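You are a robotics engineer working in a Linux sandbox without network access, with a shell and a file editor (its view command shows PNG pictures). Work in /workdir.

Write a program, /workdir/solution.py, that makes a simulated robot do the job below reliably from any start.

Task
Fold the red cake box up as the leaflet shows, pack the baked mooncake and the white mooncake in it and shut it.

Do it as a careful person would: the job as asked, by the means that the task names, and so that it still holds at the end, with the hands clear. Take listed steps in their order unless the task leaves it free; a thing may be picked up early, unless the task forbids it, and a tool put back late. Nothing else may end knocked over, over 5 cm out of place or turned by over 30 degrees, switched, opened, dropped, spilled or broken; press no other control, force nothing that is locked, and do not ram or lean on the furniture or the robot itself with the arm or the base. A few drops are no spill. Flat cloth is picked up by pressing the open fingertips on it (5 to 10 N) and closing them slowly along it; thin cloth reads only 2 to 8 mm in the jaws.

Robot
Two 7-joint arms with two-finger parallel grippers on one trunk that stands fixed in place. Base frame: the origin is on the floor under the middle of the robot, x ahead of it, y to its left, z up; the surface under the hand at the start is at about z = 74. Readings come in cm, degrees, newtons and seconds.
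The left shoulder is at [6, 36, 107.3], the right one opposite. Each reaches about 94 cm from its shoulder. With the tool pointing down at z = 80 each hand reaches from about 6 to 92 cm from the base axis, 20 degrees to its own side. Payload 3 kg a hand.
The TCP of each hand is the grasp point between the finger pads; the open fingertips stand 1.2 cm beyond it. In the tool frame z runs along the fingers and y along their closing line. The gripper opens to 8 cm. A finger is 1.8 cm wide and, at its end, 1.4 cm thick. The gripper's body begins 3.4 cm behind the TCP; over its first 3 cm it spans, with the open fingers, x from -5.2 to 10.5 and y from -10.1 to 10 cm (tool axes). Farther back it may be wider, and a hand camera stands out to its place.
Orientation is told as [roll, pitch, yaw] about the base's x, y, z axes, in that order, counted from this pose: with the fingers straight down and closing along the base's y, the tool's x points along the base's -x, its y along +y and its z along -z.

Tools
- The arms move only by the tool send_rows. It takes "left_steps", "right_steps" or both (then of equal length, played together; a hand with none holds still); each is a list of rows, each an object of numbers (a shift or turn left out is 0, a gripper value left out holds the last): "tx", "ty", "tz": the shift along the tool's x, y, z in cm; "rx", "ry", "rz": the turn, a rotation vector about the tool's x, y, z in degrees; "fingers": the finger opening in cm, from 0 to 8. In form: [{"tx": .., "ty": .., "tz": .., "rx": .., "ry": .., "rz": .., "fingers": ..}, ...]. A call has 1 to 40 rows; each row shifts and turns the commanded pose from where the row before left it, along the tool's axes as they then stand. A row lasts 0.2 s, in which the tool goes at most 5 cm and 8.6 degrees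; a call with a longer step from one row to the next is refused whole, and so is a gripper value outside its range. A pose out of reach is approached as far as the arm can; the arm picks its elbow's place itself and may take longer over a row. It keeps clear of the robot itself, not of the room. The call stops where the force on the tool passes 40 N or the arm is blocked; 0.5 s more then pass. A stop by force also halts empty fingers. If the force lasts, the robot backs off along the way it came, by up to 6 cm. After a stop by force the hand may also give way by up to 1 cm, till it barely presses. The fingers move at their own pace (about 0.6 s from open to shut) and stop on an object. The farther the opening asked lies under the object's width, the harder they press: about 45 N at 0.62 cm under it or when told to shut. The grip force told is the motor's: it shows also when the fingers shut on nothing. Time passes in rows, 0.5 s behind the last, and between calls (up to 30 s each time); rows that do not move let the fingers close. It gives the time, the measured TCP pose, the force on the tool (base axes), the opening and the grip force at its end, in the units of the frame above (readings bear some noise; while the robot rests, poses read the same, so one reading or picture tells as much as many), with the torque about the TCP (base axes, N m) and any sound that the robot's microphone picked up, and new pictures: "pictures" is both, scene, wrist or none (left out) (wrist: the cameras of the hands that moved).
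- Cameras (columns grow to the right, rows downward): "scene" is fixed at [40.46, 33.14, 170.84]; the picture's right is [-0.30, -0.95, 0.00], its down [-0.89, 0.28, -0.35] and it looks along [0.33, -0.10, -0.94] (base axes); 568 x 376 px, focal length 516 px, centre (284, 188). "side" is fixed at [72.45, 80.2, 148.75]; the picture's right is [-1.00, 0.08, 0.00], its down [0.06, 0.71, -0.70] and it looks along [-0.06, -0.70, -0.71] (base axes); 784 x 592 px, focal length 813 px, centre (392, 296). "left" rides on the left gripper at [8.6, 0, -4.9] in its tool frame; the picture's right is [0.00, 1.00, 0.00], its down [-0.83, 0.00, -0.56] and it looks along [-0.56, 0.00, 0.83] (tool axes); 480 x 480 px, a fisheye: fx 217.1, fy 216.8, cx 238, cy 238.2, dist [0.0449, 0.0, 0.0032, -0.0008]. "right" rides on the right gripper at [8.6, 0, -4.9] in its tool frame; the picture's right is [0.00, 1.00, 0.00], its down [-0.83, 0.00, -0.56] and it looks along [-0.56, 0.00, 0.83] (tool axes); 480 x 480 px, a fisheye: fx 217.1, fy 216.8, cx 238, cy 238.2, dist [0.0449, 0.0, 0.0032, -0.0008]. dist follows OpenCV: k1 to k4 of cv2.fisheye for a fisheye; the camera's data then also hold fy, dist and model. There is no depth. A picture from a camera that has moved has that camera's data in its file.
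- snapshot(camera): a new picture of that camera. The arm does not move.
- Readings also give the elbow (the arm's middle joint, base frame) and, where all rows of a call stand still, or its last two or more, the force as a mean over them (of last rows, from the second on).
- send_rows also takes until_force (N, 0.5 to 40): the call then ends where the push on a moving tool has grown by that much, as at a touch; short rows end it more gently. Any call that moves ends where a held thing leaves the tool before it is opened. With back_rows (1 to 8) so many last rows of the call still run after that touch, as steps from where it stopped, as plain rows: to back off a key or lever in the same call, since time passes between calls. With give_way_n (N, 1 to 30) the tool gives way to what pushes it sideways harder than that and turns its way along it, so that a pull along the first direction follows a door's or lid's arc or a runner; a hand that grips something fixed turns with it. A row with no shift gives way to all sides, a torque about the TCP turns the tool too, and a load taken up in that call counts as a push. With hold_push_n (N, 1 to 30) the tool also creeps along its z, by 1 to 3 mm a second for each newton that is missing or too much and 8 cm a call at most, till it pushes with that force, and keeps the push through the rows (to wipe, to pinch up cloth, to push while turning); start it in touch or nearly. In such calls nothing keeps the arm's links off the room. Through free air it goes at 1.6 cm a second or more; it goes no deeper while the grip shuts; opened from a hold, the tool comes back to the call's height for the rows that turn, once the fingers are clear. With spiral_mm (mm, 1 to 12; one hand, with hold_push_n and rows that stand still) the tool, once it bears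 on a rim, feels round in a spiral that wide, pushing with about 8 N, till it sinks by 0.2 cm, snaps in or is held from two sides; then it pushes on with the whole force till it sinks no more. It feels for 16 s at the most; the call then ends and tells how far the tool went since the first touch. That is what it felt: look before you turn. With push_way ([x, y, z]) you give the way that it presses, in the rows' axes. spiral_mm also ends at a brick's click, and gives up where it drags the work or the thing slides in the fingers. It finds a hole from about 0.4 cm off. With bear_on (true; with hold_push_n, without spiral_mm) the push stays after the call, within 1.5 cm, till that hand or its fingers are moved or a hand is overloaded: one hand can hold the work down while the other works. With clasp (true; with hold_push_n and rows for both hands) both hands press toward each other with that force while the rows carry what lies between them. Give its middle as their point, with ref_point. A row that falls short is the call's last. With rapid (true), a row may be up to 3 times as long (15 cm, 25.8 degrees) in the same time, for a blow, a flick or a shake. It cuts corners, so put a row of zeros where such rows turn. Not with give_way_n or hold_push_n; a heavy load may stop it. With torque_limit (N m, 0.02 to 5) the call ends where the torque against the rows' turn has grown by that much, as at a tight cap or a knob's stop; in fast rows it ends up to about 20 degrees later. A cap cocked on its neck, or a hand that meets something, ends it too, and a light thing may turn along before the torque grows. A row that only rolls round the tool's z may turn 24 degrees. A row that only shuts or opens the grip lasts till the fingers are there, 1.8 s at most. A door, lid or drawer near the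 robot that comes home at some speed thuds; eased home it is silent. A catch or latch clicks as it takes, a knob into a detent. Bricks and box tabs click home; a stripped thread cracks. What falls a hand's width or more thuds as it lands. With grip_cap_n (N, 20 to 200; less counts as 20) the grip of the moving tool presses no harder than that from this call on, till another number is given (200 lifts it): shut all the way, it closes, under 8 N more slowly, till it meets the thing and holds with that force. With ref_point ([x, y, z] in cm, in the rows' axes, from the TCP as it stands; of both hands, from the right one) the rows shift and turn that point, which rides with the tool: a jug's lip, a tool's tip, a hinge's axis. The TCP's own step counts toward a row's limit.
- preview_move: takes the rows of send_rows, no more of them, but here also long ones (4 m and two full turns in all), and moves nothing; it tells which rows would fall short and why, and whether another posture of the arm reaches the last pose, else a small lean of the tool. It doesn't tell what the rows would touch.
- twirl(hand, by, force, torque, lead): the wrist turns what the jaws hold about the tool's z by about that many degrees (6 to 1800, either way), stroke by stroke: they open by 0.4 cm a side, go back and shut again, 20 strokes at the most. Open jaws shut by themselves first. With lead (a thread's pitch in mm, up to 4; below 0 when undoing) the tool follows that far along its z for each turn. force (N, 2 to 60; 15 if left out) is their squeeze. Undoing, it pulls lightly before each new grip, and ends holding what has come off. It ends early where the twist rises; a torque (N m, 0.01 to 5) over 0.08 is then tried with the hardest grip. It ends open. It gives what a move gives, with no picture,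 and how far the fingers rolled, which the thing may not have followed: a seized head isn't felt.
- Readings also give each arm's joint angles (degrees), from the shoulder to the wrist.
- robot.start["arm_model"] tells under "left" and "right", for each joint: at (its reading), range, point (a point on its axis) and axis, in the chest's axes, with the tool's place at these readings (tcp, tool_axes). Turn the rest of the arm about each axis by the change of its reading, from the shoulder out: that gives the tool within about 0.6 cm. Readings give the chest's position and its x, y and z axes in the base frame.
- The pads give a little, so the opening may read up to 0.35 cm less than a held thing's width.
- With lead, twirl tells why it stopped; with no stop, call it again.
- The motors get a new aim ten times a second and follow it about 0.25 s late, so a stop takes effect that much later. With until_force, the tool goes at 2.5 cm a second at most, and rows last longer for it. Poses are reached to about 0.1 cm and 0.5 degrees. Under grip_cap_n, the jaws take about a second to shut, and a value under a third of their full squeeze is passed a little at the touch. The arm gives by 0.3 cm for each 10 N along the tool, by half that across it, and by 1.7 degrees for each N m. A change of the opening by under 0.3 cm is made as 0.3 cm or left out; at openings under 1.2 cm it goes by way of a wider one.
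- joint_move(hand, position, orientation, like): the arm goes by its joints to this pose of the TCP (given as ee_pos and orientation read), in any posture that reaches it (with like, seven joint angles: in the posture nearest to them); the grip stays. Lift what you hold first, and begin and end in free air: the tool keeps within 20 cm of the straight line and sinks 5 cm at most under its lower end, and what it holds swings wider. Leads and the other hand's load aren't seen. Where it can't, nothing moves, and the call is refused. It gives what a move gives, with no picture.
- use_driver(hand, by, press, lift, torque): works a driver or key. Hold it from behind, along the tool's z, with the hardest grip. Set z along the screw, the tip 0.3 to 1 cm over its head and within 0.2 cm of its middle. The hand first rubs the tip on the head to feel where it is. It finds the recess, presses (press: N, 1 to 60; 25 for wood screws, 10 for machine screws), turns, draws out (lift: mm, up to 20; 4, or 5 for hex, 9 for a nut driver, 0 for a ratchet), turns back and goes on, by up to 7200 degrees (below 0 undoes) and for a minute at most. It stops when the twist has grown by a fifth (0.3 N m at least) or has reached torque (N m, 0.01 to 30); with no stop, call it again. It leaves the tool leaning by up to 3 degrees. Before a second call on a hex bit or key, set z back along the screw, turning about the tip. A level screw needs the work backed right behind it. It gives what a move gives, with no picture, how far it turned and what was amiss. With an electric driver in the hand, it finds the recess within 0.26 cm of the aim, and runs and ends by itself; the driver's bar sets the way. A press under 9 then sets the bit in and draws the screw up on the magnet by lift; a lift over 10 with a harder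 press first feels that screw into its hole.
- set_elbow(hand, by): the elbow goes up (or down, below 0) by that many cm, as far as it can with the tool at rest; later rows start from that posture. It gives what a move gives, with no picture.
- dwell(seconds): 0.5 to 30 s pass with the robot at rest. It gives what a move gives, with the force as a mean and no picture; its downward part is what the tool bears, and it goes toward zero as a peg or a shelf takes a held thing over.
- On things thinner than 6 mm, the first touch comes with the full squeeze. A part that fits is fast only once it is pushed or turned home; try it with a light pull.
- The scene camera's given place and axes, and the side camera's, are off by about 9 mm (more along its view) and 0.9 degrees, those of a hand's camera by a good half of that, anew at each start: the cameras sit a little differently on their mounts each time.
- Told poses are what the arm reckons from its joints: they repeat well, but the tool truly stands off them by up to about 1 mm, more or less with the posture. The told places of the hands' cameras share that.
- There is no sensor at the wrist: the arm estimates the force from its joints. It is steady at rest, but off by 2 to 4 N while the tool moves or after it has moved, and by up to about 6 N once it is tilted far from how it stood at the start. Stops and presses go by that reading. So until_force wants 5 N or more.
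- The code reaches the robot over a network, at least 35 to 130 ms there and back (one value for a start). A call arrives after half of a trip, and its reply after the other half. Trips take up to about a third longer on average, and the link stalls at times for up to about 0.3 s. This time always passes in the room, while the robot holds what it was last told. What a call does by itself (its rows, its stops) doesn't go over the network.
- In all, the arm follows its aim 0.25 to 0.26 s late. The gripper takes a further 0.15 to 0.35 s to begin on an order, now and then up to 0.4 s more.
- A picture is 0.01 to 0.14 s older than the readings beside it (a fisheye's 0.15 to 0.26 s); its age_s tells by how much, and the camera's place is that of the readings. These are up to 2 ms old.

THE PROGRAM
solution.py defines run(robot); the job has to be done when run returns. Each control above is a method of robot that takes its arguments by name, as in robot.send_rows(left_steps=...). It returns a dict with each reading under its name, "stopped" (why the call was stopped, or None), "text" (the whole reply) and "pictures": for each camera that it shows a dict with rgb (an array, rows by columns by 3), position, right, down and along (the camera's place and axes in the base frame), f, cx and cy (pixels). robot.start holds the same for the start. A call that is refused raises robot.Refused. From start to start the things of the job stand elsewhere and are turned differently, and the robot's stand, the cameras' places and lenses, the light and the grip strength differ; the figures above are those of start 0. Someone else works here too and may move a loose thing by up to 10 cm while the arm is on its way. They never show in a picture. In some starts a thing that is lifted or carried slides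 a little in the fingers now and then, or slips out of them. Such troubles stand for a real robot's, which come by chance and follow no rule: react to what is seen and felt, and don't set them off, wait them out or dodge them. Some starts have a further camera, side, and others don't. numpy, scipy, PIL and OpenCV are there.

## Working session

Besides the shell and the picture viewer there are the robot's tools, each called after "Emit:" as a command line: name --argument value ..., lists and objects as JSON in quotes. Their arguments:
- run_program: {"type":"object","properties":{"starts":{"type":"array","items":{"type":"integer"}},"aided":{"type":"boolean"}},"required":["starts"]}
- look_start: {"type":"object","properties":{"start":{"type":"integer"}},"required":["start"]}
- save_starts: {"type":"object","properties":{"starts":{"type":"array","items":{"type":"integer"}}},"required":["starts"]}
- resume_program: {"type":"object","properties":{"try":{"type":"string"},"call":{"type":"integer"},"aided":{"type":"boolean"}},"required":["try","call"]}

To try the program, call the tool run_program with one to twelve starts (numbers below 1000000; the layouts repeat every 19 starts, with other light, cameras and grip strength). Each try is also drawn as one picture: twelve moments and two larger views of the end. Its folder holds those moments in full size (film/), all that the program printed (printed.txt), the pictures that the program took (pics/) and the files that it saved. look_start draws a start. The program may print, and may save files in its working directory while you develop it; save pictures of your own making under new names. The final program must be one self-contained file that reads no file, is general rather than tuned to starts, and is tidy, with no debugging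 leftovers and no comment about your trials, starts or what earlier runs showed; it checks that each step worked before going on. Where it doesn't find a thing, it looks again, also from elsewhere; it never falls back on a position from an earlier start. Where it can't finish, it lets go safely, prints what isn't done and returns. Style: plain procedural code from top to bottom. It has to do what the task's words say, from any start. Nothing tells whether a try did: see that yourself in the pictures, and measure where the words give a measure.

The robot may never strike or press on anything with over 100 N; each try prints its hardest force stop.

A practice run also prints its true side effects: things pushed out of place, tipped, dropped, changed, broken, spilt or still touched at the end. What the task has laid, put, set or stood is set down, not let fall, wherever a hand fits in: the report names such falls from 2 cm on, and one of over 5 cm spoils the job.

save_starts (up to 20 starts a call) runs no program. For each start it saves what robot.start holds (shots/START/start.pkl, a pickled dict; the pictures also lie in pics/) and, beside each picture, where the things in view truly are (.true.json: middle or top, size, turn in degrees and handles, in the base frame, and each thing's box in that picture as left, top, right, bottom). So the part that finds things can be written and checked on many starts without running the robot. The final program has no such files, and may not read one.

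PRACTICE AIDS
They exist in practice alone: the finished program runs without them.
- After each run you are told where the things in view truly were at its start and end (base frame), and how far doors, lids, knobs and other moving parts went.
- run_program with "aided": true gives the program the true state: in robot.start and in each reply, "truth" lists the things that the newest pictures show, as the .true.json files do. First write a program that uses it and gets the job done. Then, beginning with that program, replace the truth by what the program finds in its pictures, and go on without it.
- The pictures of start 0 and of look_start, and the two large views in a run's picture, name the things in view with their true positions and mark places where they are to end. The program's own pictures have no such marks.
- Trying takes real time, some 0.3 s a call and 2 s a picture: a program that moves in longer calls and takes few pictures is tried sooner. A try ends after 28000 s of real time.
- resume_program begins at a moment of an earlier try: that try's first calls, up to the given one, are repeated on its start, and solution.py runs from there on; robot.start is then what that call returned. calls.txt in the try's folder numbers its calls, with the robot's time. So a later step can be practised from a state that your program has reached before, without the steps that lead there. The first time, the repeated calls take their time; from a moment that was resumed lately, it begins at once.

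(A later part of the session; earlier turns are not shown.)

```bash
cd /workdir; cat s/f_place.py s/g_fold.py
```

```text
# ---------------------------------------------------------------- bringing the box to its places

def middle_of(state):
    return np.array([state['x'], state['y'], S['table']])


def placed(middle, yaw):
    return {**S['box'], 'x': middle[0], 'y': middle[1], 'yaw': yaw}


def room(state):
    """How far the box would be from the nearest cake that is still to be packed."""
    points = model(state)[1][:, :2]
    return min((np.linalg.norm(points - cake[:2], axis=1).min() for cake in S['cakes'].values()), default=99)


def reach(hand, p):
    return np.linalg.norm((p - SHOULDER[hand])[:2])


def station(front, inside, spot=0.0, ahead=0.0, inward=20.0):
    """The box with its front that way and its middle that far inside the edge, the part at u = spot handy for both
    arms. The right hand has to get as far as ahead of that part and inward of the edge."""
    for s in np.arange(80, -20, -0.5):
        work = S['edge'] * S['out'] + s * S['along']
        if (work - 8 * S['out'])[0] < 53 and reach('right', work + ahead * S['along'] - inward * S['out']) < 76:
            goal = placed(work - inside * S['out'] - spot * front, bearing(front))
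            if room(goal) > 7.5:
                return goal
    raise Trouble('there is no room to work at the edge of the table')


def passage(goal):
    """The box's states on its way to the goal. It turns near the table's edge and clear of the cakes."""
    a, b = middle_of(S['box']), middle_of(goal)
    turn = wrap(goal['yaw'] - S['box']['yaw'])
    count = int(abs(turn) / 3 + np.linalg.norm(b - a) / 1.5) + 2
    pivot = (a + b) / 2
    if abs(turn) > 50:
        pivot += 2 * S['out'] + abs((b - a) @ S['along']) / 2 * S['along']
    margin = min(7.5, room(S['box']) - 0.2)
    for back in range(0, 20, 2):
        bends = np.array([a, pivot - back * S['along'], b])
        way = [placed([np.interp(t, [0, 0.5, 1], bends[:, k]) for k in (0, 1)],
                      S['box']['yaw'] + turn * np.interp(t, [0.2, 0.8], [0, 1])) for t in sweep(0, 1, 1 / count)]
        if min(map(room, way)) > margin:
            break
    return way


def riding(pose, way):
    """The poses of a hand that keeps this hold of the box while the box goes through these states."""
    turns = [rot(Z, state['yaw'] - S['box']['yaw']) for state in way]
    return [(middle_of(state) + turn @ (pose[0] - at(0)), turn @ pose[1]) for state, turn in zip(way, turns)]


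def easiest(holds, way):
    """Of several holds (hand, point, axes, ...), the one that strains its arm least all the way."""
    return min(holds, key=lambda hold: max(strain(hold[0], *pose) for pose in riding(hold[1:3], [S['box'], *way])))


def drag(goal):
    """Draws the flat blank over the table under two fingertips on a side panel, where they can turn it best."""
    way, v = passage(goal), axes()[1]
    side = side_toward(-S['out'])
    point = at(0, side * (FLOOR_V + 2.4), CARD)
    hand, _, R = easiest([(h, point, stance(x, -x, 26)) for h in HANDS for x in (v, -v)], way)
    travel({OTHER[hand]: rest_pose(OTHER[hand])}, 28)
    hold(hand, point, R, 8, 14)
    seen = rough_fit([picture('scene')], S['box'])
    if np.linalg.norm(middle_of(seen) - at(0)) > 2:
        S['box'] = seen
    else:
        poses, S['box'] = riding(S['aim'][hand], way), goal
        go(hand, poses, step=0.8, turn=2)
    lift([hand])


def grip_side(hand, side, camera, a=0.0, lean=0.0, press=0.0):
    """Takes a side wall from above, sets it upright and bears down on it."""
    outward, hinge = side * axes()[1], at(a, side * FLOOR_V, CARD / 2)

    def pose(angle, height):
        turn = rot(np.cross(Z, outward), 90 - angle)
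        R = turn @ stance(camera, camera, lean)
        return hinge + height * turn[:, 2] - TIP * R[:, 2], R

    angle = np.clip(S['box']['side', side], 70, 90)
    travel({hand: (*pose(angle, 6), 3.6)})
    go(hand, [pose(angle, 2)], until_force=10)
    go(hand, [(*pose(angle, 2), 0.0)] * 7, grip_cap_n=40)
    if not 0.1 < jaws(hand)[0] < 0.8:
        raise Trouble('the %s hand missed the side wall' % hand)
    go(hand, [pose(91, 2), pose(91, 2 - press / STIFFNESS)], step=0.3, turn=4)


def slide(goal):
    """Slides the box by a side wall."""
    way, u = passage(goal), axes()[0]
    holds = [(h, at(0, side * FLOOR_V, 3), stance(x), side) for h in HANDS for side in (1, -1) for x in (u, -u)]
    hand, _, R, side = easiest(holds, way)
    travel({OTHER[hand]: rest_pose(OTHER[hand])}, 28)
    grip_side(hand, side, R[:, 0])
    poses, S['box'] = riding(S['aim'][hand], way), goal
    go(hand, poses)
    let_go(hand)


def bring(front, inside, spot=0.0, slack=0.9, **limits):
    """Drags or slides the box till it stands at that station."""
    for _ in range(6):
        goal = station(front, inside, spot, **limits)
        off = middle_of(goal) + spot * front - at(spot)
        if abs(off @ S['out']) < slack and abs(off @ S['along']) < 2.5 and axes()[0] @ front > cos(4):
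            return
        if min(S['box'][name] for name in SIDES) > 55:
            slide(goal)
        else:
            drag(goal)
        look()
    raise Trouble('the box does not get to its place')


def lengthwise():
    """The way along the table's edge that is nearer to the way the box's front faces."""
    return S['along'] * (1 if axes()[0] @ S['along'] > 0 else -1)


# ---------------------------------------------------------------- folding

def edge_at(point, outward, lean):
    """The pose, leaning outward, at which the inner edge of the fingertips is at the point."""
    R = stance(outward, outward, lean)
    return point - TIP * R[:, 2] + FINGER_HALF * R[:, 0], R


def pusher(hinge, outward, length, angle, lean, grab):
    """The pose at which both fingers bear on the outside of a panel that stands at that angle."""
    radial, normal = outward * cos(angle) + Z * sin(angle), outward * sin(angle) - Z * cos(angle)
    edge = hinge + length * radial + grab * (stance(outward, outward, lean)[:, 2] if angle < 90 - lean else -radial)
    gap = CARD / 2 + (2 * FINGER_HALF * max(0, -sin(angle + lean)) if angle > 90 else 0)
    return edge_at(edge + gap * normal, outward, lean)


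def come_in(hand, pose, offset, width):
    """Comes down beside a pose and then moves in to it."""
    travel({hand: (pose[0] + offset, pose[1], width)})
    go(hand, [pose], step=0.8)


def stand_by(hand):
    """Moves a hand out of the way of the other, which is about to hold the box."""
    p, R = S['aim'][hand]
    go(hand, [(p + 10 * SIGN[hand] * S['out'], R)])


def crease_right(kind, spot, hook, hinge, length, width):
    """Holds the right panel of a pair flat and tips the rest of the box up, which starts that panel's crease."""
    left = side_toward(S['out'])
    outward = left * axes()[1]
    stand_by('left')
    hold('right', at(spot, -left * (hinge + 2.1), CARD), stance(-outward, -outward, 15), width, 20)
    pivot = at(hook, -left * hinge, CARD / 2)

    def arc(angle):
        return pusher(pivot, outward, 2 * hinge + length, angle, 35, 1.8)

    come_in('left', arc(-2), 2.5 * outward, 2.5)
    go('left', [arc(angle) for angle in sweep(-2, 46, 3)])
    attempt({'left': [arc(angle) for angle in (*sweep(46, 64, 3), 64)]})
    go('left', [arc(angle) for angle in sweep(55, 28, 3)], step=1.5)
    go('right', [shifted('right', 1.0 * Z), shifted('right', 4 * Z - 1.5 * outward)], step=0.5)
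    go('left', [arc(angle) for angle in sweep(28, -2, 3)] + [(arc(-2)[0] + 3 * outward, arc(-2)[1])])
    S['box'][kind, -left] = 28
    look((kind, left), (kind, -left))
    if S['box'][kind, -left] < 17:
        raise Trouble('the right %s has not begun to fold' % kind)


def overfold(hand, kind, spot, hinge, length, width, last):
    """Folds the panel on this hand's side far past upright, so that it springs back to about upright."""
    side = side_toward(SIGN[hand] * S['out'])
    outward, now = side * axes()[1], S['box'][kind, side]
    raised = hand == 'right' or now > 20

    def arc(angle):
        lean = np.interp(angle, [20, 80], [18 if raised else 35, 20])
        grab = np.interp(angle, [20, 50, 120], [0.85 if raised else 1.6, 0.34 * length, 0.31 * length])
        return pusher(at(spot, side * hinge, CARD / 2), outward, length, angle, lean, grab)

    first = max(now - 12, 20) if raised else -2
    come_in(hand, arc(first), 2 * outward, width)
    go(hand, [arc(angle) for angle in sweep(first, 135, 6)])
    attempt({hand: [arc(angle) for angle in (*sweep(135, last, 4), last)]}, until_force=26)
    go(hand, [arc(angle) for angle in sweep(last - 10, 68, 8)])
    S['box'][kind, side] = 90


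def fold_pair(kind, spot, hook, hinge, length, width, last, enough):
    """Folds up both sides or both wings. The left one overhangs the table's edge."""
    left = side_toward(S['out'])
    if S['box'][kind, -left] < 17:
        crease_right(kind, spot, hook, hinge, length, width)
    todo = [hand for hand in HANDS if S['box'][kind, left * SIGN[hand]] < enough]
    if todo:
        stand_by(todo[0])
    for hand in todo:
        holder = OTHER[hand]
        away = left * SIGN[holder] * axes()[1]
        hold(holder, at(spot * 0.95, 0, CARD) + 5 * away, stance(away, away, 8), width + 1.5, 16, 8)
        overfold(hand, kind, spot, hinge, length, width, last)
        lift(HANDS)
        if hand != todo[-1]:
            go(holder, [shifted(holder, 8 * away)])
    look((kind, 1), (kind, -1))
    if min(S['box'][kind, side] for side in (1, -1)) < enough:
        raise Trouble('a %s does not stand up' % kind)


def fold_sides():
    bring(lengthwise(), FLOOR_V + 0.5)
    fold_pair('side', 0.0, -3.5, FLOOR_V, WALL, 6.0, 165, 68)


def ear_peg(end, side, angle, R):
    """Where the shut fingers stand to hold an ear at that angle."""
    u, v = axes()
    radial, normal = end * u * cos(angle) - side * v * sin(angle), end * u * sin(angle) + side * v * cos(angle)
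    height = np.interp(angle, [20, 100], [1.7, 3.0])
    radius = np.interp(angle, [10, 60, 90, 150], [5.5, 4.2, 3.8, 3.3])
    thick = np.interp(angle, [20, 90], [1.4, 1.9])
    gap = CARD / 2 + FINGER_HALF * abs(normal @ unit(R[:, 0] * [1, 1, 0])) + thick * abs(normal @ R[:, 1])
    hinge = at(end * EAR_U, side * (FLOOR_V + height / np.tan(np.radians(S['box']['side', side]))), height)
    return hinge + radius * radial + gap * normal - TIP * R[:, 2], R


def sweep_ear(hand, end, side, R, first, last):
    travel({hand: (*ear_peg(end, side, first, R), 0.0)}, 8.5)
    go(hand, [ear_peg(end, side, angle, R) for angle in (*sweep(first, last, 10), last, last, *sweep(last, 70, 12))])
    go(hand, [shifted(hand, 4 * Z)])
    S['box']['front ear' if end > 0 else 'back ear', side] = 85


def fold_ears():
    bring(lengthwise(), FLOOR_V + 1.5, slack=2.5, ahead=11, inward=19)
    u, v = axes()
    stand_by('left')
    for hand in HANDS:
        side, holder = side_toward(SIGN[hand] * S['out']), OTHER[hand]
        ends = [end for end in (1, -1) if S['box']['front ear' if end > 0 else 'back ear', side] < 50]
        if ends:
            camera = min((u, -u), key=lambda x: abs(wrist_turn(holder, at(0, -side * FLOOR_V), stance(x))[1]))
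            grip_side(holder, -side, camera, press=15)
            for end in ends:
                sweep_ear(hand, end, side, stance(side * v, side * v, 15), -28, 162)
            let_go(holder)
    look(*SIDES, *EARS)
    if min(S['box'][name] for name in EARS) < 50:
        raise Trouble('an ear is not folded in')


def roll_front():
    """Lifts the overhanging front wall, rolls its inner half over the ears and presses the tabs home."""
    bring(S['out'], FLOOR_U + 0.3, slack=0.6, ahead=-FLOOR_V, inward=11)
    u, v = axes()
    far = side_toward(S['along'])
    held = far if reach('right', at(-3.8, far * FLOOR_V)) < 72 else -far

    def roller(a, z, tilt, width):
        R = stance(-held * v, u, tilt)
        return at(a, -3 * held, z) + width / 2 * (u * cos(tilt) - Z * sin(tilt)) - TIP * R[:, 2], R, width

    stand_by('left')
    grip_side('right', held, -u, -3.8, 20, 12)
    come_in('left', roller(17, -2.7, 40, 3), 2.5 * u, 3)
    go('left', [roller(a, z, 40, 3) for a, z in ((16.5, 0), (15.2, 2.6), (13.3, 4.7), (10.1, 6.3), (7.3, 6.3), (4.5, 6))],
       step=0.7)
    go('left', [roller(3.6, 5.2, 38, 4.05), roller(3.4, 4.5, 32, 4.0)], step=0.2, turn=2)
    let_go('right')
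    go('right', [shifted('right', 6 * Z - 8 * u)])
    S['box'] = placed(at(-0.8), S['box']['yaw'])
    for pose in ((4.2, 3.7, 24, 3.6), (3.2, 3, 15, 3.7), (3.4, 2, 7, 3.45), (3.9, 1.3, 0, 2.9), (4.3, 1.1, 0, 2.5),
                 (4.7, 1.1, 0, 2.1), (5.1, 1.1, 0, 1.7), (5.5, 1.1, 0, 1.3)):
        attempt({'left': [roller(*pose)] * 3}, step=0.3, turn=3, grip_cap_n=200)
    p, R, _ = roller(5.7, 1.1, 0, 1.1)
    attempt({'left': [(p, R, 0.0)] * 6})
    pinched = jaws('left')[0]
    let_go('left')
    if not 0.6 < pinched < 1.3:
        raise Trouble('the inner wall has not come down')
    go('left', [(at(5.6, 0, 8), R, 0.0)] * 4)
    go('left', [(at(5.6, 0, 5.8), R)], step=0.3)
    lift(['left'])
    S['box'].update(front=90, top=81, inner=98)
    S['box'].update({(kind, side): 90 for kind in ('side', 'front ear') for side in (1, -1)})
    look('front', 'top', 'inner')
    if S['box']['front'] < 80 or S['box']['top'] + S['box']['inner'] < 140:
        raise Trouble('the front wall does not hold')


def fold_wings():
    bring(-S['along'], WING_V + 0.5, WING_U)
    fold_pair('wing', WING_U, WING_U, WING_V, SKIRT, 2.5, 175, 84)


def fold_flap():
    """Folds the flap up to a right angle only: it has to keep enough spring to hold the lid shut."""
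    bring(-S['out'], 0.5 - FLAP_U, inward=20)
    u = axes()[0]

    def arc(angle):
        lean, grab = np.interp(angle, [15, 45, 90], [35, 12, 15]), np.interp(angle, [0, 20, 75, 100], [1.7, 0.8, 1.5, 1.3])
        return pusher(at(FLAP_U, 0, CARD / 2), -u, SKIRT, angle, lean, grab)

    stand_by('left')
    hold('right', at(-13.8, 0, CARD), stance(u, u, 20), 7, 25)
    come_in('left', arc(-2), -2 * u, 5)
    go('left', [arc(angle) for angle in (*sweep(-2, 95, 7), 95, *sweep(95, 35, 8))] + [(arc(35)[0] - 2 * u, arc(35)[1])])
    lift(HANDS)
    S['box']['flap'] = 47
    look('flap')
    if S['box']['flap'] < 33:
        raise Trouble('the flap is not folded up')


def lid_point(back, lid, distance):
    """The point on the lid's mid-plane that far from its hinge, at these angles of back wall and lid."""
    return at(-FLOOR_U - WALL * cos(back) - distance * cos(back + lid), 0,
              CARD / 2 + WALL * sin(back) + distance * sin(back + lid))


def hang_lid():
    """Brings the box to where the back wall and the lid overhang the table's edge."""
    bring(-S['out'], FLOOR_U + 1.0, slack=0.6, inward=24)


def raise_back():
    """Folds the back ears till they clear the back wall, and swings that wall up by the lid's flap."""
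    hang_lid()
    u = axes()[0]

    def arc(back):
        lid = np.clip(back, 0, 12)
        return pusher(lid_point(back, lid, LID), -u, 2.0, back + lid + 50, 48, 0)

    stand_by('left')
    hold('right', at(6.3, 0, WALL + CARD), stance(u, u, 45), 8, 20)
    for side in (1, -1):
        sweep_ear('left', -1, side, stance(-u, -u, 5), 62, 180)
    come_in('left', arc(-2), -3.5 * u, 6)
    go('left', [arc(back) for back in (*sweep(-2, 90, 3.7), 90, *sweep(90, 22, 5))], step=2)
    go('left', [shifted('left', -8 * u)])
    lift(['right'])
    S['box'].update(back=37, lid=2)
    look('back', 'lid')
    if S['box']['back'] + S['box']['lid'] < 28:
        raise Trouble('the back wall has not come up')
```

```bash
cd /workdir; cat s/h_pack.py w/devw.py; cat w/mk2.sh w/sum.sh w/lg.sh w/final.sh
```

```text
# ---------------------------------------------------------------- packing

def reaching(hand, p):
    """The hand's most upright stance, its camera on the far side, in which the arm gets to that point."""
    outward = unit((p - SHOULDER[hand]) * [1, 1, 0])
    for lean in range(0, 43, 2):
        R = stance(outward, -outward, lean)
        if np.linalg.norm(p - HAND_LENGTH * R[:, 2] - 8.8 * R[:, 0] - SHOULDER[hand]) < 71.2:
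            break
    return R, lean


def view_of(hand, p):
    """A picture from high over a point."""
    outward = unit((p - SHOULDER[hand]) * [1, 1, 0])
    place = np.array([*p[:2], S['table'] + 22]) - 14 * outward
    travel({hand: (place, stance(outward, -outward, 20), 7.5)}, 22)
    return picture(hand)


def find_cake(cake):
    """Where the cake is now, seen from above by the nearer hand, which stays there; and that hand."""
    guess = S['cakes'][cake]
    for wide in (False, True, True):
        if wide:
            travel({hand: rest_pose(hand) for hand in HANDS}, 35)
            guess = spot_cake(picture('scene'), cake, guess, 45)[1]
        hand = min(HANDS, key=lambda h: reach(h, guess))
        travel({OTHER[hand]: rest_pose(OTHER[hand])}, 28)
        view = view_of(hand, guess)
        score, place = spot_cake(view, cake, guess, 14)
        if score > 0.5:
            S['cakes'][cake] = spot_cake(view, cake, place, 2, footing(view, place))[1]
            return hand
    raise Trouble('the %s mooncake is not to be seen' % cake)


def footing(view, place):
    """How high over the table a cake stands there: on its board, on the bare table or on the box's floor."""
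    ring = np.array([[place[:2] + 3.9 * heading(angle)[:2] for angle in range(0, 360, 10)]])
    if inside_box(place):
        return CARD
    return 0.0 if is_wood(colours(view, ring)).mean() > 0.7 else BOARD


def inside_box(place):
    u, v = axes()
    return abs((place - at(0)) @ u) < 4 and abs((place - at(0)) @ v) < 6.3


def pinch(hand):
    """Shuts the jaws on a cake just firmly enough to carry it."""
    pose, width = S['aim'][hand], 5.22
    for _ in range(4):
        attempt({hand: [(*pose, width + 0.55)] * 6})
        attempt({hand: [(*pose, width)] * 6})
        if jaws(hand)[1] > 2.6:
            return
        width -= np.clip((3.8 - jaws(hand)[1]) / 27, 0.05, 0.13)
    raise Trouble('the jaws did not meet the cake')


def pick(hand, cake):
    """Takes the cake a little above its middle, and gives the hand's lean."""
    for _ in range(3):
        place = S['cakes'][cake]
        R, lean = reaching(hand, place + GRIP_RISE * Z)
        p = place + GRIP_RISE * Z - PAD * R[:, 2]
        travel({hand: (p - 6 * R[:, 2], R, 7.6)}, 7)
        score, seen = spot_cake(picture(hand), cake, place, 11, place[2] - S['table'] - CAKE_HEIGHT / 2)
        if score < 0.45:
            break
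        S['cakes'][cake] = seen
        if np.linalg.norm(seen - place) < 1.2:
            go(hand, [(p + seen - place - 4 * R[:, 2], R), (p + seen - place, R)], until_force=8)
            pinch(hand)
            return lean
    raise Trouble('the %s mooncake is not where it was' % cake)


def set_down(hand, slot, tilt):
    """Sets the held cake on its far edge, rolls it flat and lets go."""
    far = side_toward(S['along']) * axes()[1]
    R = stance(far, -far, min(tilt, 6))
    height = CAKE_HEIGHT / 2 + GRIP_RISE

    def rolled(angle):
        pads = slot + (CAKE_RADIUS * (1 - cos(angle)) + height * sin(angle)) * far
        return pads + (CAKE_RADIUS * sin(angle) + height * cos(angle)) * Z - PAD * R[:, 2], R

    first = max(tilt - 6, 0)
    p = rolled(first)[0]
    go(hand, [shifted(hand, 1.5 * Z)], step=0.6)
    go(hand, route(hand, p, R, 0, 10)[:1], step=2)
    go(hand, [pose[:2] for pose in route(hand, p, R, 0, 10)], step=2.5, turn=5)
    go(hand, [(p + 0.5 * Z, R)], step=1)
    attempt({hand: [rolled(angle) for angle in (first, *sweep(first, 0, 4))]}, step=0.25)
    attempt({hand: [(*S['aim'][hand], 6.2)] * 5})
    go(hand, [(S['aim'][hand][0] + 8 * Z, R, 6.2)], step=1.5)


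def pack(cake):
    hand = find_cake(cake)
    if not inside_box(S['cakes'][cake]):
        far = side_toward(S['along'])
        taken = [(place - at(0)) @ axes()[1] for place in S['packed'].values()]
        slot = at(-0.17, 3.6 * (-np.sign(taken[0]) if taken else -far), CARD)
        set_down(hand, slot, pick(hand, cake))
        S['cakes'][cake] = slot
        look()
        score, place = max((spot_cake(view, cake, at(0), 12, CARD) for view in S['views']), key=lambda pair: pair[0])
        if score < 0.4 or not inside_box(place):
            raise Trouble('the %s mooncake is not in the box' % cake)
        S['cakes'][cake] = place
    S['packed'][cake] = S['cakes'].pop(cake)


# ---------------------------------------------------------------- shutting

def backer(back, lid, lean, distance):
    """The pose at which the corner of the hand's body bears on the lid's outside, that far from its hinge."""
    u = axes()[0]
    R = stance(-u, -u, lean)
    corner = lid_point(back, lid, distance) - CARD / 2 * (u * sin(back + lid) + Z * cos(back + lid))
    return corner - R @ BODY_CORNER, R


def backed(lid, lean=0.0):
    """As backer, with the fingers against the upright back wall as well."""
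    overhang = -BODY_CORNER[0] - FINGER_HALF
    return backer(90, lid, lean, (overhang - 0.2 * cos(lean) + CARD / 2 * cos(lid + lean)) / sin(lid + lean))


def tucker(lid, flap, lean):
    """The pose at which the fingertips hold the flap at that angle to the lid."""
    u, slope = axes()[0], 90 - lid - flap
    gap = CARD / 2 + 2 * FINGER_HALF * max(0, sin(slope + 90 - lean))
    edge = lid_point(90, lid, LID) + 2.4 * (u * cos(slope) + Z * sin(slope)) + gap * (Z * cos(slope) - u * sin(slope))
    return edge_at(edge, u, lean)


def shut():
    """The left hand swings the back wall and the lid over while the right holds the front and tucks the flap in."""
    hang_lid()
    u = axes()[0]
    stand_by('left')
    hold('right', at(7.32, 0, 4.67), stance(u, u, 30), 8, 15)
    first = min(S['box']['back'] + S['box']['lid'] / 2, 55) - 11
    come_in('left', backer(first, 0, 52, 6), -5 * u, 6)
    go('left', [backer(back, 3, np.interp(back, [40, 90], [52, 20]), 6) for back in sweep(first, 90, 5)], step=1.2)
    go('left', [backer(90, 18, 12, 6), backer(90, 28, 8, 5.8)], step=0.5)
    go('right', [edge_at(at(a, 0, z), u, lean) for a, z, lean in ((6.6, 5.1, 35), (6.9, 4.9, 42), (6.85, 4, 45))],
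       step=0.4, turn=4)
    go('left', [backed(42), backed(52), backed(63, -3)], step=0.3)
    go('right', [edge_at(at(10, 0, 4.3), u, 45), edge_at(at(10, 0, 11.3), u, 48), tucker(63, 32, 48)], step=1.5)
    go('right', [tucker(63, flap, np.interp(flap, [60, 107], [48, 22])) for flap in (*sweep(32, 108, 4), 108, 108)],
       step=0.4, turn=4)
    for lid, flap in ((67, 108), (71, 106), (75, 103)):
        move({'left': [backed(lid, -6)], 'right': [tucker(lid, flap, 22)]}, step=0.3)
    go('right', [shifted('right', 2.5 * u + 0.5 * Z), shifted('right', 2.5 * u + 3.5 * Z), edge_at(at(3.8, 0, 9), u, 25)],
       step=1)
    attempt({'right': [edge_at(at(3.8, 0, 5.6), u, 25)]}, step=0.3, until_force=14)
    go('right', [shifted('right', 0.8 * Z), shifted('right', 7 * Z + 3 * u)], step=0.8)
    go('left', [shifted('left', 3 * Z - 0.5 * u), shifted('left', 10 * Z - 8 * u)], step=1)
    S['box'].update(back=88, lid=92, flap=87)
    look('back', 'lid')
    if S['box']['back'] + S['box']['lid'] < 170:
        raise Trouble('the lid does not stay shut')


# ---------------------------------------------------------------- the job

# Each step: what it does, how, and the creases that may stand at any angle when it has gone wrong.
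STEPS = (('finding the blank', survey, None),
         ('folding the sides up', fold_sides, SIDES + EARS),
         ('folding the ears in', fold_ears, SIDES + EARS),
         ('rolling the front wall over', roll_front, SIDES + FRONT),
         ("folding the lid's wings up", fold_wings, WINGS),
         ("folding the lid's flap up", fold_flap, ['flap']),
         ('raising the back wall', raise_back, BACK),
         ('packing the baked mooncake', lambda: pack('baked'), BACK),
         ('packing the white mooncake', lambda: pack('white'), BACK),
         ('shutting the lid', shut, BACK))


def carry_out(step, creases):
    """Does a step, trying again from a new look after any trouble. Gives the last trouble if it never worked."""
    fault = None
    for _ in range(3):
        try:
            if fault and creases:
                look(*creases)
            step()
            return None
        except (Trouble, S['robot'].Refused) as trouble:
            fault = str(trouble)
            retreat()
    return fault


def run(robot):
    S.update(robot=robot, reply=robot.start, table=74.0, mounts={}, cakes={}, packed={})
    S['out'], S['along'] = heading(90), heading(0)
    S['aim'] = {hand: measured(hand) for hand in HANDS}
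    S['box'] = {'x': 55.0, 'y': 0.0, 'yaw': 0.0, **{name: 0.0 for name in PANELS}}
    for number, (_, step, creases) in enumerate(STEPS):
        fault = carry_out(step, creases)
        if fault:
            print('Not done: %s (%s).' % (', '.join(name for name, *_ in STEPS[number:]), fault))
            break
    else:
        print('The box is folded, packed and shut.')
    attempt({hand: route(hand, *rest_pose(hand), 35) for hand in HANDS})


# ================================================================ development wrapper
import json, sys, time, traceback
np.set_printoptions(precision=2, suppress=True, linewidth=200)
D = {'T': {}, 'n': 0, 'last': {}, 'log': None}
TN = {'front': 'front wall', 'back': 'back wall', 'lid': 'lid', 'flap': 'lid flap', 'top': 'front wall top', 'inner': 'inner wall'}
def log(*a):
    if D['log'] is None: D['log'] = open('log.txt', 'w')
    print(*a, file=D['log']); D['log'].flush()
def note(r):
    t = r.get('truth')
    if t:
        for x in (t['things'] if isinstance(t, dict) and 'things' in t else t): D['T'][x['name']] = x
def extra(r):
    return ' / '.join(l for l in r['text'].split('\n') if not l.startswith(('left_', 'right_', 'chest', 'clock', 'stops so', 'left joints', 'right joints')))[:330]
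def angles():
    return {''.join(w[0] for w in n[13:].split()): t['now'] for n, t in D['T'].items() if 'now' in t}
def true_box():
    b = D['T'].get('red cake box')
    if b is None: return S['box']['x'], S['box']['y'], S['box']['yaw'], 0, 0
    return b['centre'][0], b['centre'][1], wrap(b['yaw'] - 90), b['tilt'], b['centre'][2] - 74
def stack():
    f, names = sys._getframe(3), []
    while f and f.f_code.co_name != 'carry_out':
        if f.f_code.co_name not in ('move', 'go', 'attempt', '<lambda>', '<genexpr>', '<listcomp>', 'call', 'wrapped'): names.append('%s' % f.f_code.co_name + (':%d' % f.f_lineno if not names else ''))
        f = f.f_back
    return '<'.join(names[:3])
def st(r, tag):
    x, y, yaw, tilt, z = true_box(); c = np.array([x, y, 74.0]); u, v = heading(yaw), heading(yaw + 90)
    o = '%d t%.0f %s' % (D['n'], r['clock'], tag)
    for h in HANDS:
        p = np.array(r[h + '_ee_pos']) - c; F = np.array(r[h + '_wrist_force'])
        if p[2] < 21: o += ' |%s %.2f %.2f %.2f F %.0f %.0f %.0f w%.2f g%.1f' % (h[0], p @ u, p @ v, p[2], F @ u, F @ v, F[2], r[h + '_grip_width'], r[h + '_gripper_force'])
    b = (round(x, 1), round(y, 1), round(yaw), round(tilt))
    if b != D.get('b'): o += ' |box %s %s y%s t%s' % b
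    D['b'] = b
    ch = {k: a for k, a in angles().items() if abs(D['last'].get(k, 0) - a) > 0.9}
    D['last'].update(ch)
    log(o, ' '.join('%s=%.0f' % kv for kv in sorted(ch.items())), extra(r))
class Proxy:
    def __init__(self, robot): self.r = robot; self.Refused = robot.Refused; self.start = robot.start
    def __getattr__(self, name):
        def call(*a, **k):
            D['n'] += 1; D['name'] = name
            try: r = getattr(self.r, name)(*a, **k)
            except self.Refused as e:
                log(D['n'], 'REFUSED', name, e); raise
            note(r)
            if name != 'snapshot': open('texts.txt', 'a').write('--- %d\n%s\n' % (D['n'], r['text']))
            def inner(): st(r, stack())
            if name != 'snapshot': inner()
            if name == 'send_rows' and (r['stopped'] or 'out of reach' in r['text']):
                log('     joints', *[(h, np.round(r[h + '_joint angles']).astype(int).tolist(), np.round(r[h + '_ee_pos'], 1).tolist()) for h in HANDS])
            return r
        return call
def short(name): return name if isinstance(name, str) else name[0].replace(' ', '') + '%+d' % name[1]
def compare(tag, creases=()):
    x, y, yaw, tilt, z = true_box(); b = S['box']
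    log('  ==', tag, 'err %.2f %.2f yaw %.1f' % (b['x'] - x, b['y'] - y, wrap(b['yaw'] - yaw)), 'at %.1f %.1f %.0f' % (b['x'], b['y'], b['yaw']),
        ' '.join('%s=%.0f' % (short(n), b[n]) for n in creases), '| true', ' '.join('%s=%.0f' % kv for kv in sorted(angles().items()) if abs(kv[1]) > 2), '| share', D.get('share'))
_look, _fit_box, _carry_out, _run, _Trouble = look, fit_box, carry_out, run, Trouble
def fit_box(*a, **k):
    r = _fit_box(*a, **k); D['share'] = round(float(r[1]), 2); return r
def look(*creases, **k):
    t = time.process_time(); before = dict(S['box'])
    try: return _look(*creases, **k)
    finally:
        import pickle; pickle.dump(dict(before=before, after=S['box'], creases=creases, views=S.get('views'), T=D['T'], mounts=S['mounts'], table=S['table']), open('look_%03d.pkl' % D['n'], 'wb'))
        compare('look cpu %.1f' % (time.process_time() - t), creases)
class Trouble(Exception):
    def __init__(self, text): super().__init__(text); log('  !! TROUBLE', text); D.setdefault('troubles', []).append('%d:%s' % (D['n'], str(text)[:60]))
def plain(x):
    if isinstance(x, np.ndarray): return {'np': x.tolist()}
    if isinstance(x, dict): return {'dict': [[list(k) if isinstance(k, tuple) else k, plain(v)] for k, v in x.items()]}
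    if isinstance(x, (tuple, list)): return {'list': [plain(v) for v in x]}
    return x.item() if isinstance(x, np.generic) else x
def unplain(x):
    if not isinstance(x, dict): return x
    if 'np' in x: return np.array(x['np'])
    if 'list' in x: return [unplain(v) for v in x['list']]
    return {tuple(k) if isinstance(k, list) else k: unplain(v) for k, v in x['dict']}
class Enough(BaseException): pass
def carry_out(step, creases):
    number = [s[1] for s in STEPS].index(step)
    if RESUME and number < RESUME['step']: return None
    if RESUME and number == RESUME['step']:
        S.update(unplain(RESUME['S'])); D['n'] = RESUME['call']; D['T'].update(RESUME['T']); note(S['reply'])
    json.dump({'step': number, 'call': D['n'], 'T': D['T'], 'S': plain({k: v for k, v in S.items() if k not in ('robot', 'reply', 'views')})}, open('state_%d.json' % number, 'w'))
    if number > LAST: raise Enough
    log('#### STEP', number, STEPS[number][0], 'after call', D['n'])
    fault = _carry_out(step, creases)
    if number == 0 and not fault:
        compare('survey'); log('  out', S['out'], 'edge', S['edge'], 'mounts', S['mounts'], 'table', S['table'])
    for c in CAKES:
        t = D['T'].get(c + ' mooncake'); mine = {**S['cakes'], **S['packed']}.get(c)
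        if t and mine is not None and number in (0, 7, 8): log('  cake', c, 'err', mine - t['centre'], 'true', t['centre'], 'tilt', t['tilt'])
    return fault
def run(robot):
    note(robot.start)
    try: _run(Proxy(robot))
    except Enough: print('stopped after step', LAST)
    except Exception: log(traceback.format_exc()); print(traceback.format_exc()[-600:])
    print('troubles', D.get('troubles'), 'calls', D['n'], 'clock %.0f' % S['reply']['clock'])
#!/bin/sh
# mk2.sh [LAST] | mk2.sh RUN STEP [LAST]
cd /workdir
cat s/a_head.py s/b_see.py s/c_find.py s/d_move.py s/e_look.py s/f_place.py s/g_fold.py s/h_pack.py w/devw.py > solution.py
if [ $# -ge 2 ]; then
  f=$(ls runs/$1*/state_$2.json)
  python - "$f" "${3:-99}" <<'P' >> solution.py
import json,sys
d=json.load(open(sys.argv[1])); print('RESUME =',repr(d)); print('LAST =',sys.argv[2]); print('resume',sys.argv[1].split('/')[1],'call',d['call'],file=sys.stderr)
P
else
  echo "RESUME = None; LAST = ${1:-99}" >> solution.py
fi
python -c "import ast;ast.parse(open('/workdir/solution.py').read())"
#!/bin/sh
# sum.sh RUN: looks, troubles and steps only
for d in /workdir/runs/$1_start*; do echo "=== $(basename $d)"; grep -E "^(####|  ==|  !!|  cake|Traceback)|stopped in|out of reach|REFUSED" $d/log.txt | sed -E 's/ \(the readings are from after the stop\)//; s/; the commanded pose is now the measured one//; s/approached as far as the arm can: //; s/\|[lr] [-0-9. ]+F[-0-9. ]+w[0-9.]+ g[-0-9.]+ //g; s/look cpu [0-9.]+ //' | cut -c1-${2:-210}; done
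#!/bin/sh
# lg.sh RUN START FROM TO [WIDTH]: compact log without routine lines
f=$(ls /workdir/runs/$1_start$2/log.txt)
awk -v a=${3:-0} -v b=${4:-9999} '{ if ($1 ~ /^[0-9]+$/) n=$1 } n>=a && n<=b' $f | grep -v -E "^[0-9]+ t[0-9]+ (travel|lift|hold|stand_by|let_go|retreat|come_in):[^ ]* (\|[lr] [-0-9. ]+F[-0-9. ]+w[0-9.]+ g[-0-9.]+ )*(\|box [-0-9. ]+y-?[0-9]+ t0 )? *$" | sed -E 's/ \(the readings are from after the stop\)//; s/; the commanded pose is now the measured one//; s/approached as far as the arm can: //; s/<[a-z_]+<[a-z_]+ / /' | cut -c1-${5:-260}
#!/bin/sh
cd /workdir
cat s/a_head.py s/b_see.py s/c_find.py s/d_move.py s/e_look.py s/f_place.py s/g_fold.py s/h_pack.py > solution.py
python -m pyflakes solution.py 2>/dev/null; awk 'length > 120 {print "long line " NR}' solution.py
```

```bash
cd /workdir; cat w/kin.py w/k1.py w/lv.py; ls runs | tail -12; sed -n 1,22p runs/044_start13/texts.txt
```

```text
def chain(hand, joints):
    """Points and axes of the arm's joints, and the tool's pose, at these joint angles (base frame)."""
    model, chest = S['arms'][hand], S['chest']
    R, t, points, axes = np.eye(3), chest, [], []
    for point, axis, turn in zip(model['point'], model['axis'], np.asarray(joints) - model['at']):
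        points.append(R @ point + t)
        axes.append(R @ axis)
        R = R @ rot(axis, turn)
        t = points[-1] - R @ point
    return np.array(points), np.array(axes), R @ model['tcp'] + t, R @ np.transpose(model['tool_axes'])


def swivel(hand, points):
    """How far the elbow is swung outward about the line from the shoulder to the wrist, in degrees."""
    line = unit(points[5] - points[0])
    outward = unit(np.cross(Z, line)) * SIGN[hand]
    elbow = points[3] - points[0]
    return np.degrees(np.arctan2(elbow @ outward, elbow @ np.cross(line, outward) * SIGN[hand]))


def posture(hand, p, R, swing):
    """Joint angles that bring the tool to the pose with the elbow swung outward by that much, and the miss."""
    limits = np.array(S['arms'][hand]['range']) + [4, -4]

    def errors(joints):
        points, _, q, Q = chain(hand, joints)
        return np.r_[q - p, 20 * Rot.from_matrix(Q @ R.T).as_rotvec(), 0.01 * (swivel(hand, points) - swing), 0.001 * joints[[0, 2]]]

    seed = np.array([0, 10, 0, 120, 0, 50, -45.0])
    fit = least_squares(errors, seed, bounds=limits.T, max_nfev=60)
    return fit.x, np.linalg.norm(fit.fun[:6])


def best_posture(hand, p, R):
    lean = -R[:, 2] @ unit(np.cross(Z, p - S['chest'] - [6, 36 * SIGN[hand], 0])) * SIGN[hand]
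    return posture(hand, p, R, max(np.degrees(np.arcsin(lean)), 0) + 8)


def settle(hand, p, R):
    joints, miss = best_posture(hand, p, R)
    turn = Rot.from_matrix(R @ DOWN.T).as_euler('xyz', degrees=True)
    S['reply'] = S['robot'].joint_move(hand=hand, position=list(map(float, p)), orientation=list(map(float, turn)), like=list(map(float, joints)))
    note(S['reply']); print('   jm', joints, '%.2f' % miss, extra(S['reply']), S['reply']['clock'])
    S['aim'][hand] = p, R
import sys,pickle; sys.path.insert(0,'/workdir/w')
for f in ('lib1','kin','ops','dev','h2','h3'): exec(open(f'/workdir/w/{f}.py').read())
S.update(table=74.,arms=ARM13,chest=np.array([0,0,107.3]))
def rod(k,a):
    K=np.array([[0,-k[2],k[1]],[k[2],0,-k[0]],[-k[1],k[0],0]]); return np.eye(3)+np.sin(a)*K+(1-np.cos(a))*K@K
M={h:{k:np.array(v) for k,v in ARM13[h].items()} for h in HANDS}
def chain(hand,j):
    m=M[hand]; R,t,P,A=np.eye(3),S['chest'],[],[]
    for p,a,q in zip(m['point'],m['axis'],np.radians(j-m['at'])):
        P.append(R@p+t); A.append(R@a); R=R@rod(a,q); t=P[-1]-R@p
    return np.array(P),np.array(A),R@m['tcp']+t,R@m['tool_axes'].T
def track(hand,j,p,R,sw=0.,n=25):
    lim=M[hand]['range']+[2,-2]
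    for i in range(n):
        P,A,q,Q=chain(hand,j)
        J=np.vstack([np.cross(A,q-P).T,20*A.T]); e=np.r_[p-q,20*Rot.from_matrix(R@Q.T).as_rotvec()]
        free=np.ones(7)
        for k in range(3):
            Jf=J*free; Pi=Jf.T@np.linalg.inv(Jf@Jf.T+0.3*np.eye(6)); d=Pi@e
            nv=np.linalg.svd(J)[2][-1]
            s0=swivel(hand,P); g=(swivel(hand,chain(hand,j+nv)[0])-s0)
            if free.all() and abs(g)>0.02: d=d+np.radians(np.clip((sw-s0)/g,-4,4))*nv
            d=np.degrees(d); d*=min(1,12/np.abs(d).max())
            bad=((j+d<lim[:,0])|(j+d>lim[:,1]))&(free>0)
            if not bad.any(): break
            free[bad]=0
        j=np.clip(j+d,*lim.T)
    P,A,q,Q=chain(hand,j)
    return j,np.linalg.norm(p-q)+np.degrees(Rot.from_matrix(R@Q.T).magnitude())/3,P
def solve(hand,p,R):
    sh=np.array([6,36*SIGN[hand],0]); az=np.degrees(np.arctan2(*(p-sh)[1::-1]))
    j=np.array([-az*SIGN[hand],10,0,110,0,60,-45.])
    P,A,q,Q=chain(hand,j); S['aim']={hand:(q,Q)}
    for w in route(hand,p,R,0,20):
        p0,R0=chain(hand,j)[2:]
        sp=Rot.from_matrix(R0.T@w[1]).as_rotvec()
        for t in (.33,.66,1): j,miss,P=track(hand,j,p0+(w[0]-p0)*t,R0@Rot.from_rotvec(sp*t).as_matrix(),n=3)
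    return track(hand,j,p,R,n=12)
def segd(a,b,c,d):
    t=np.linspace(0,1,9)[:,None]; return np.linalg.norm((a+(b-a)*t)[:,None]-(c+(d-c)*t)[None],axis=-1).min()
def report(tag,L,Rr):
    o='%-10s'%tag; PP={}
    for h,pose in (('left',L),('right',Rr)):
        if pose is None: o+=' '*58; continue
        j,miss,P=solve(h,*pose[:2]); PP[h]=[P[3],P[5],P[6],pose[0]-10*pose[1][:,2]]
        o+=' %s%s j%-36s sw%4.0f r%3.0f'%(h[0],'!%.1f'%miss if miss>0.3 else '    ',np.round(j).astype(int),swivel(h,P),np.linalg.norm(P[5]-P[0]))
    if len(PP)==2: o+=' gap %.0f'%min(segd(*PP['left'][a:a+2],*PP['right'][b:b+2]) for a in range(3) for b in range(3))
    print(o)
def setbox(O,n,s,d,udir):
    e=np.cross(n,Z); u=np.array([cos(udir),sin(udir),0]); S['box']=(O+s*e-d*n,u,np.cross(Z,u)); return S['box']
def holdp(pt,R,w): return over(pt+CARD*Z,R,w),R
if __name__=='__main__':
    O=np.array([23.5,6.3,74]); n=np.array([-.7071,.7071,0]); e=np.cross(n,Z)
    for s in (30,36):
        print('s',s); c,u,v=setbox(O,n,s,9.2,45)
        report('R 0',pusher(at(-3.5,-8.65,.15),v,22.12,-2,35,1.8),holdp(at(-14.7,-10.3),stance(-v,-v,15),8))
        report('R 52',pusher(at(-3.5,-8.65,.15),v,22.12,52,35,1.8),None)
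        report('wing 0',pusher(at(-19,8.2,.15),v,3.95,-2,35),holdp(at(-18,-4.5),stance(-v,-v,8),5))
        report('A 0',pusher(at(0,8.65,.15),v,WALL,0,35),holdp(at(0,-5.5),stance(-v,-v,8),8))
        report('A 165',pusher(at(0,8.65,.15),v,WALL,165,20),pusher(at(0,-8.65,.15),-v,WALL,20,18))
        c,u,v=setbox(O,n,s,8,135)
        report('front',roller(19.5,-2.7,40,3,3,v),(at(-3.8,-8.65,3),stance(-u,-u,20)))
        report('front',roller(4.5,6,40,3,3,v),(at(-3.8,-8.65,3),stance(-u,-u,20)))
        c,u,v=setbox(O,n,s,24.2,-45)
        report('flap',pusher(at(FLAP_U,0,.15),-u,SKIRT,-2,35),holdp(at(-13.8,0),stance(u,u,20),7))
        c,u,v=setbox(O,n,s,8,-45)
        report('lift',lift_pose(-2,0),holdp(at(6.3,0,4.8),stance(u,u,45),8))
        report('backer',backer(28,0,52,6),holdp(at(7.3,0,4.4),stance(u,u,30),8))
        report('tuck',backed(63,-3),nudge(u,10.5,11.3,55))
import sys,glob,pickle,time
import numpy as np
for f in ('a_head','b_see','c_find'): exec(open(f'/workdir/s/{f}.py').read())
np.set_printoptions(precision=2,suppress=True,linewidth=200)
NAMES={'front':'front wall','top':'wall top','inner':'inner wall','back':'back wall','lid':'lid','flap':'lid flap'}
for sg,w in ((1,'right'),(-1,'left')):
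    NAMES.update({('side',sg):w+' side',('front ear',sg):w+' front ear',('back ear',sg):w+' back ear',('wing',sg):w+' lid wing'})
def true_state(T):
    b=T['red cake box']; s={'x':b['centre'][0],'y':b['centre'][1],'yaw':wrap(b['yaw']-90),'floor':0.0}
    for k,n in NAMES.items(): s[k]=T.get('red cake box '+n,{}).get('now',0.0)
    return s
def pix(view,P):
    o,A=eye(view); x,y,z=((P-o)@A).T; r=np.hypot(x,y)+1e-9; th=np.arctan2(r,z)
    sc=th*np.polyval([*view['dist'][::-1],1],th**2)/r if view.get('model')=='fisheye' else 1/z
    return np.stack([view['cx']+view['f']*sc*x,view['cy']+view.get('fy',view['f'])*sc*y],-1)
def draw(view,state,col=(0,255,0),k=1.6):
    im=cv2.resize(view['rgb'][:,:,::-1].copy(),None,fx=k,fy=k,interpolation=cv2.INTER_CUBIC)
    for p in pix(view,model(state)[1]): cv2.circle(im,tuple(np.int32(np.round((p+0.5)*k-0.5))),1,col,-1)
    return im
def get(f):
    d=pickle.load(open(f,'rb')); S.update(table=d['table'],mounts=dict(d['mounts'])); return d
if __name__=='__main__':
    d=get(glob.glob('/workdir/runs/%s/look_%03d.pkl'%(sys.argv[1],int(sys.argv[2])))[0])
    st=true_state(d['T']) if len(sys.argv)>3 else d['after']
    cv2.imwrite('/workdir/w/v.png',np.hstack([draw(v,st) for v in d['views']]))
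042_start6
042_start7
042_start8
042_start9
043_start0
043_start1
043_start13
043_start6
044_start0
044_start1
044_start13
044_start6
--- 1
clock: 3.4
left_ee_pos: [41.94, 40.03, 108.94]
left_orientation: [0.0, 0.1, -89.9]
left_wrist_force: [0.2, 0.3, 0.3]
left_wrist_torque: [-0.03, -0.03, 0.08]
left_grip_width: 8.0
left_gripper_force: 0.2
left_joint angles: [30.2, -40.7, -32.1, 147.9, -21.8, 69.6, -77.2]
left_elbow: [-4.98, 47.49, 135.79]
right_ee_pos: [41.96, -40.02, 109.01]
right_orientation: [0.2, -0.1, 90.2]
right_wrist_force: [-1.6, 0.6, 0.5]
right_wrist_torque: [-0.03, -0.17, 0.02]
right_grip_width: 8.0
right_gripper_force: 0.1
right_joint angles: [14.9, -36.1, -19.0, 148.2, -12.0, 67.1, -86.0]
right_elbow: [-5.2, -41.8, 137.4]
left joints allow a turn about the tool's z of: [170.0, -270.0]
right joints allow a turn about the tool's z of: [270.0, -170.0]
chest position: [-0.0, -0.01, 107.3]
chest axes: [[1.0, 0.0001, 0.0001], [-0.0001, 1.0, 0.0001], [-0.0001, -0.0001, 1.0]]
```

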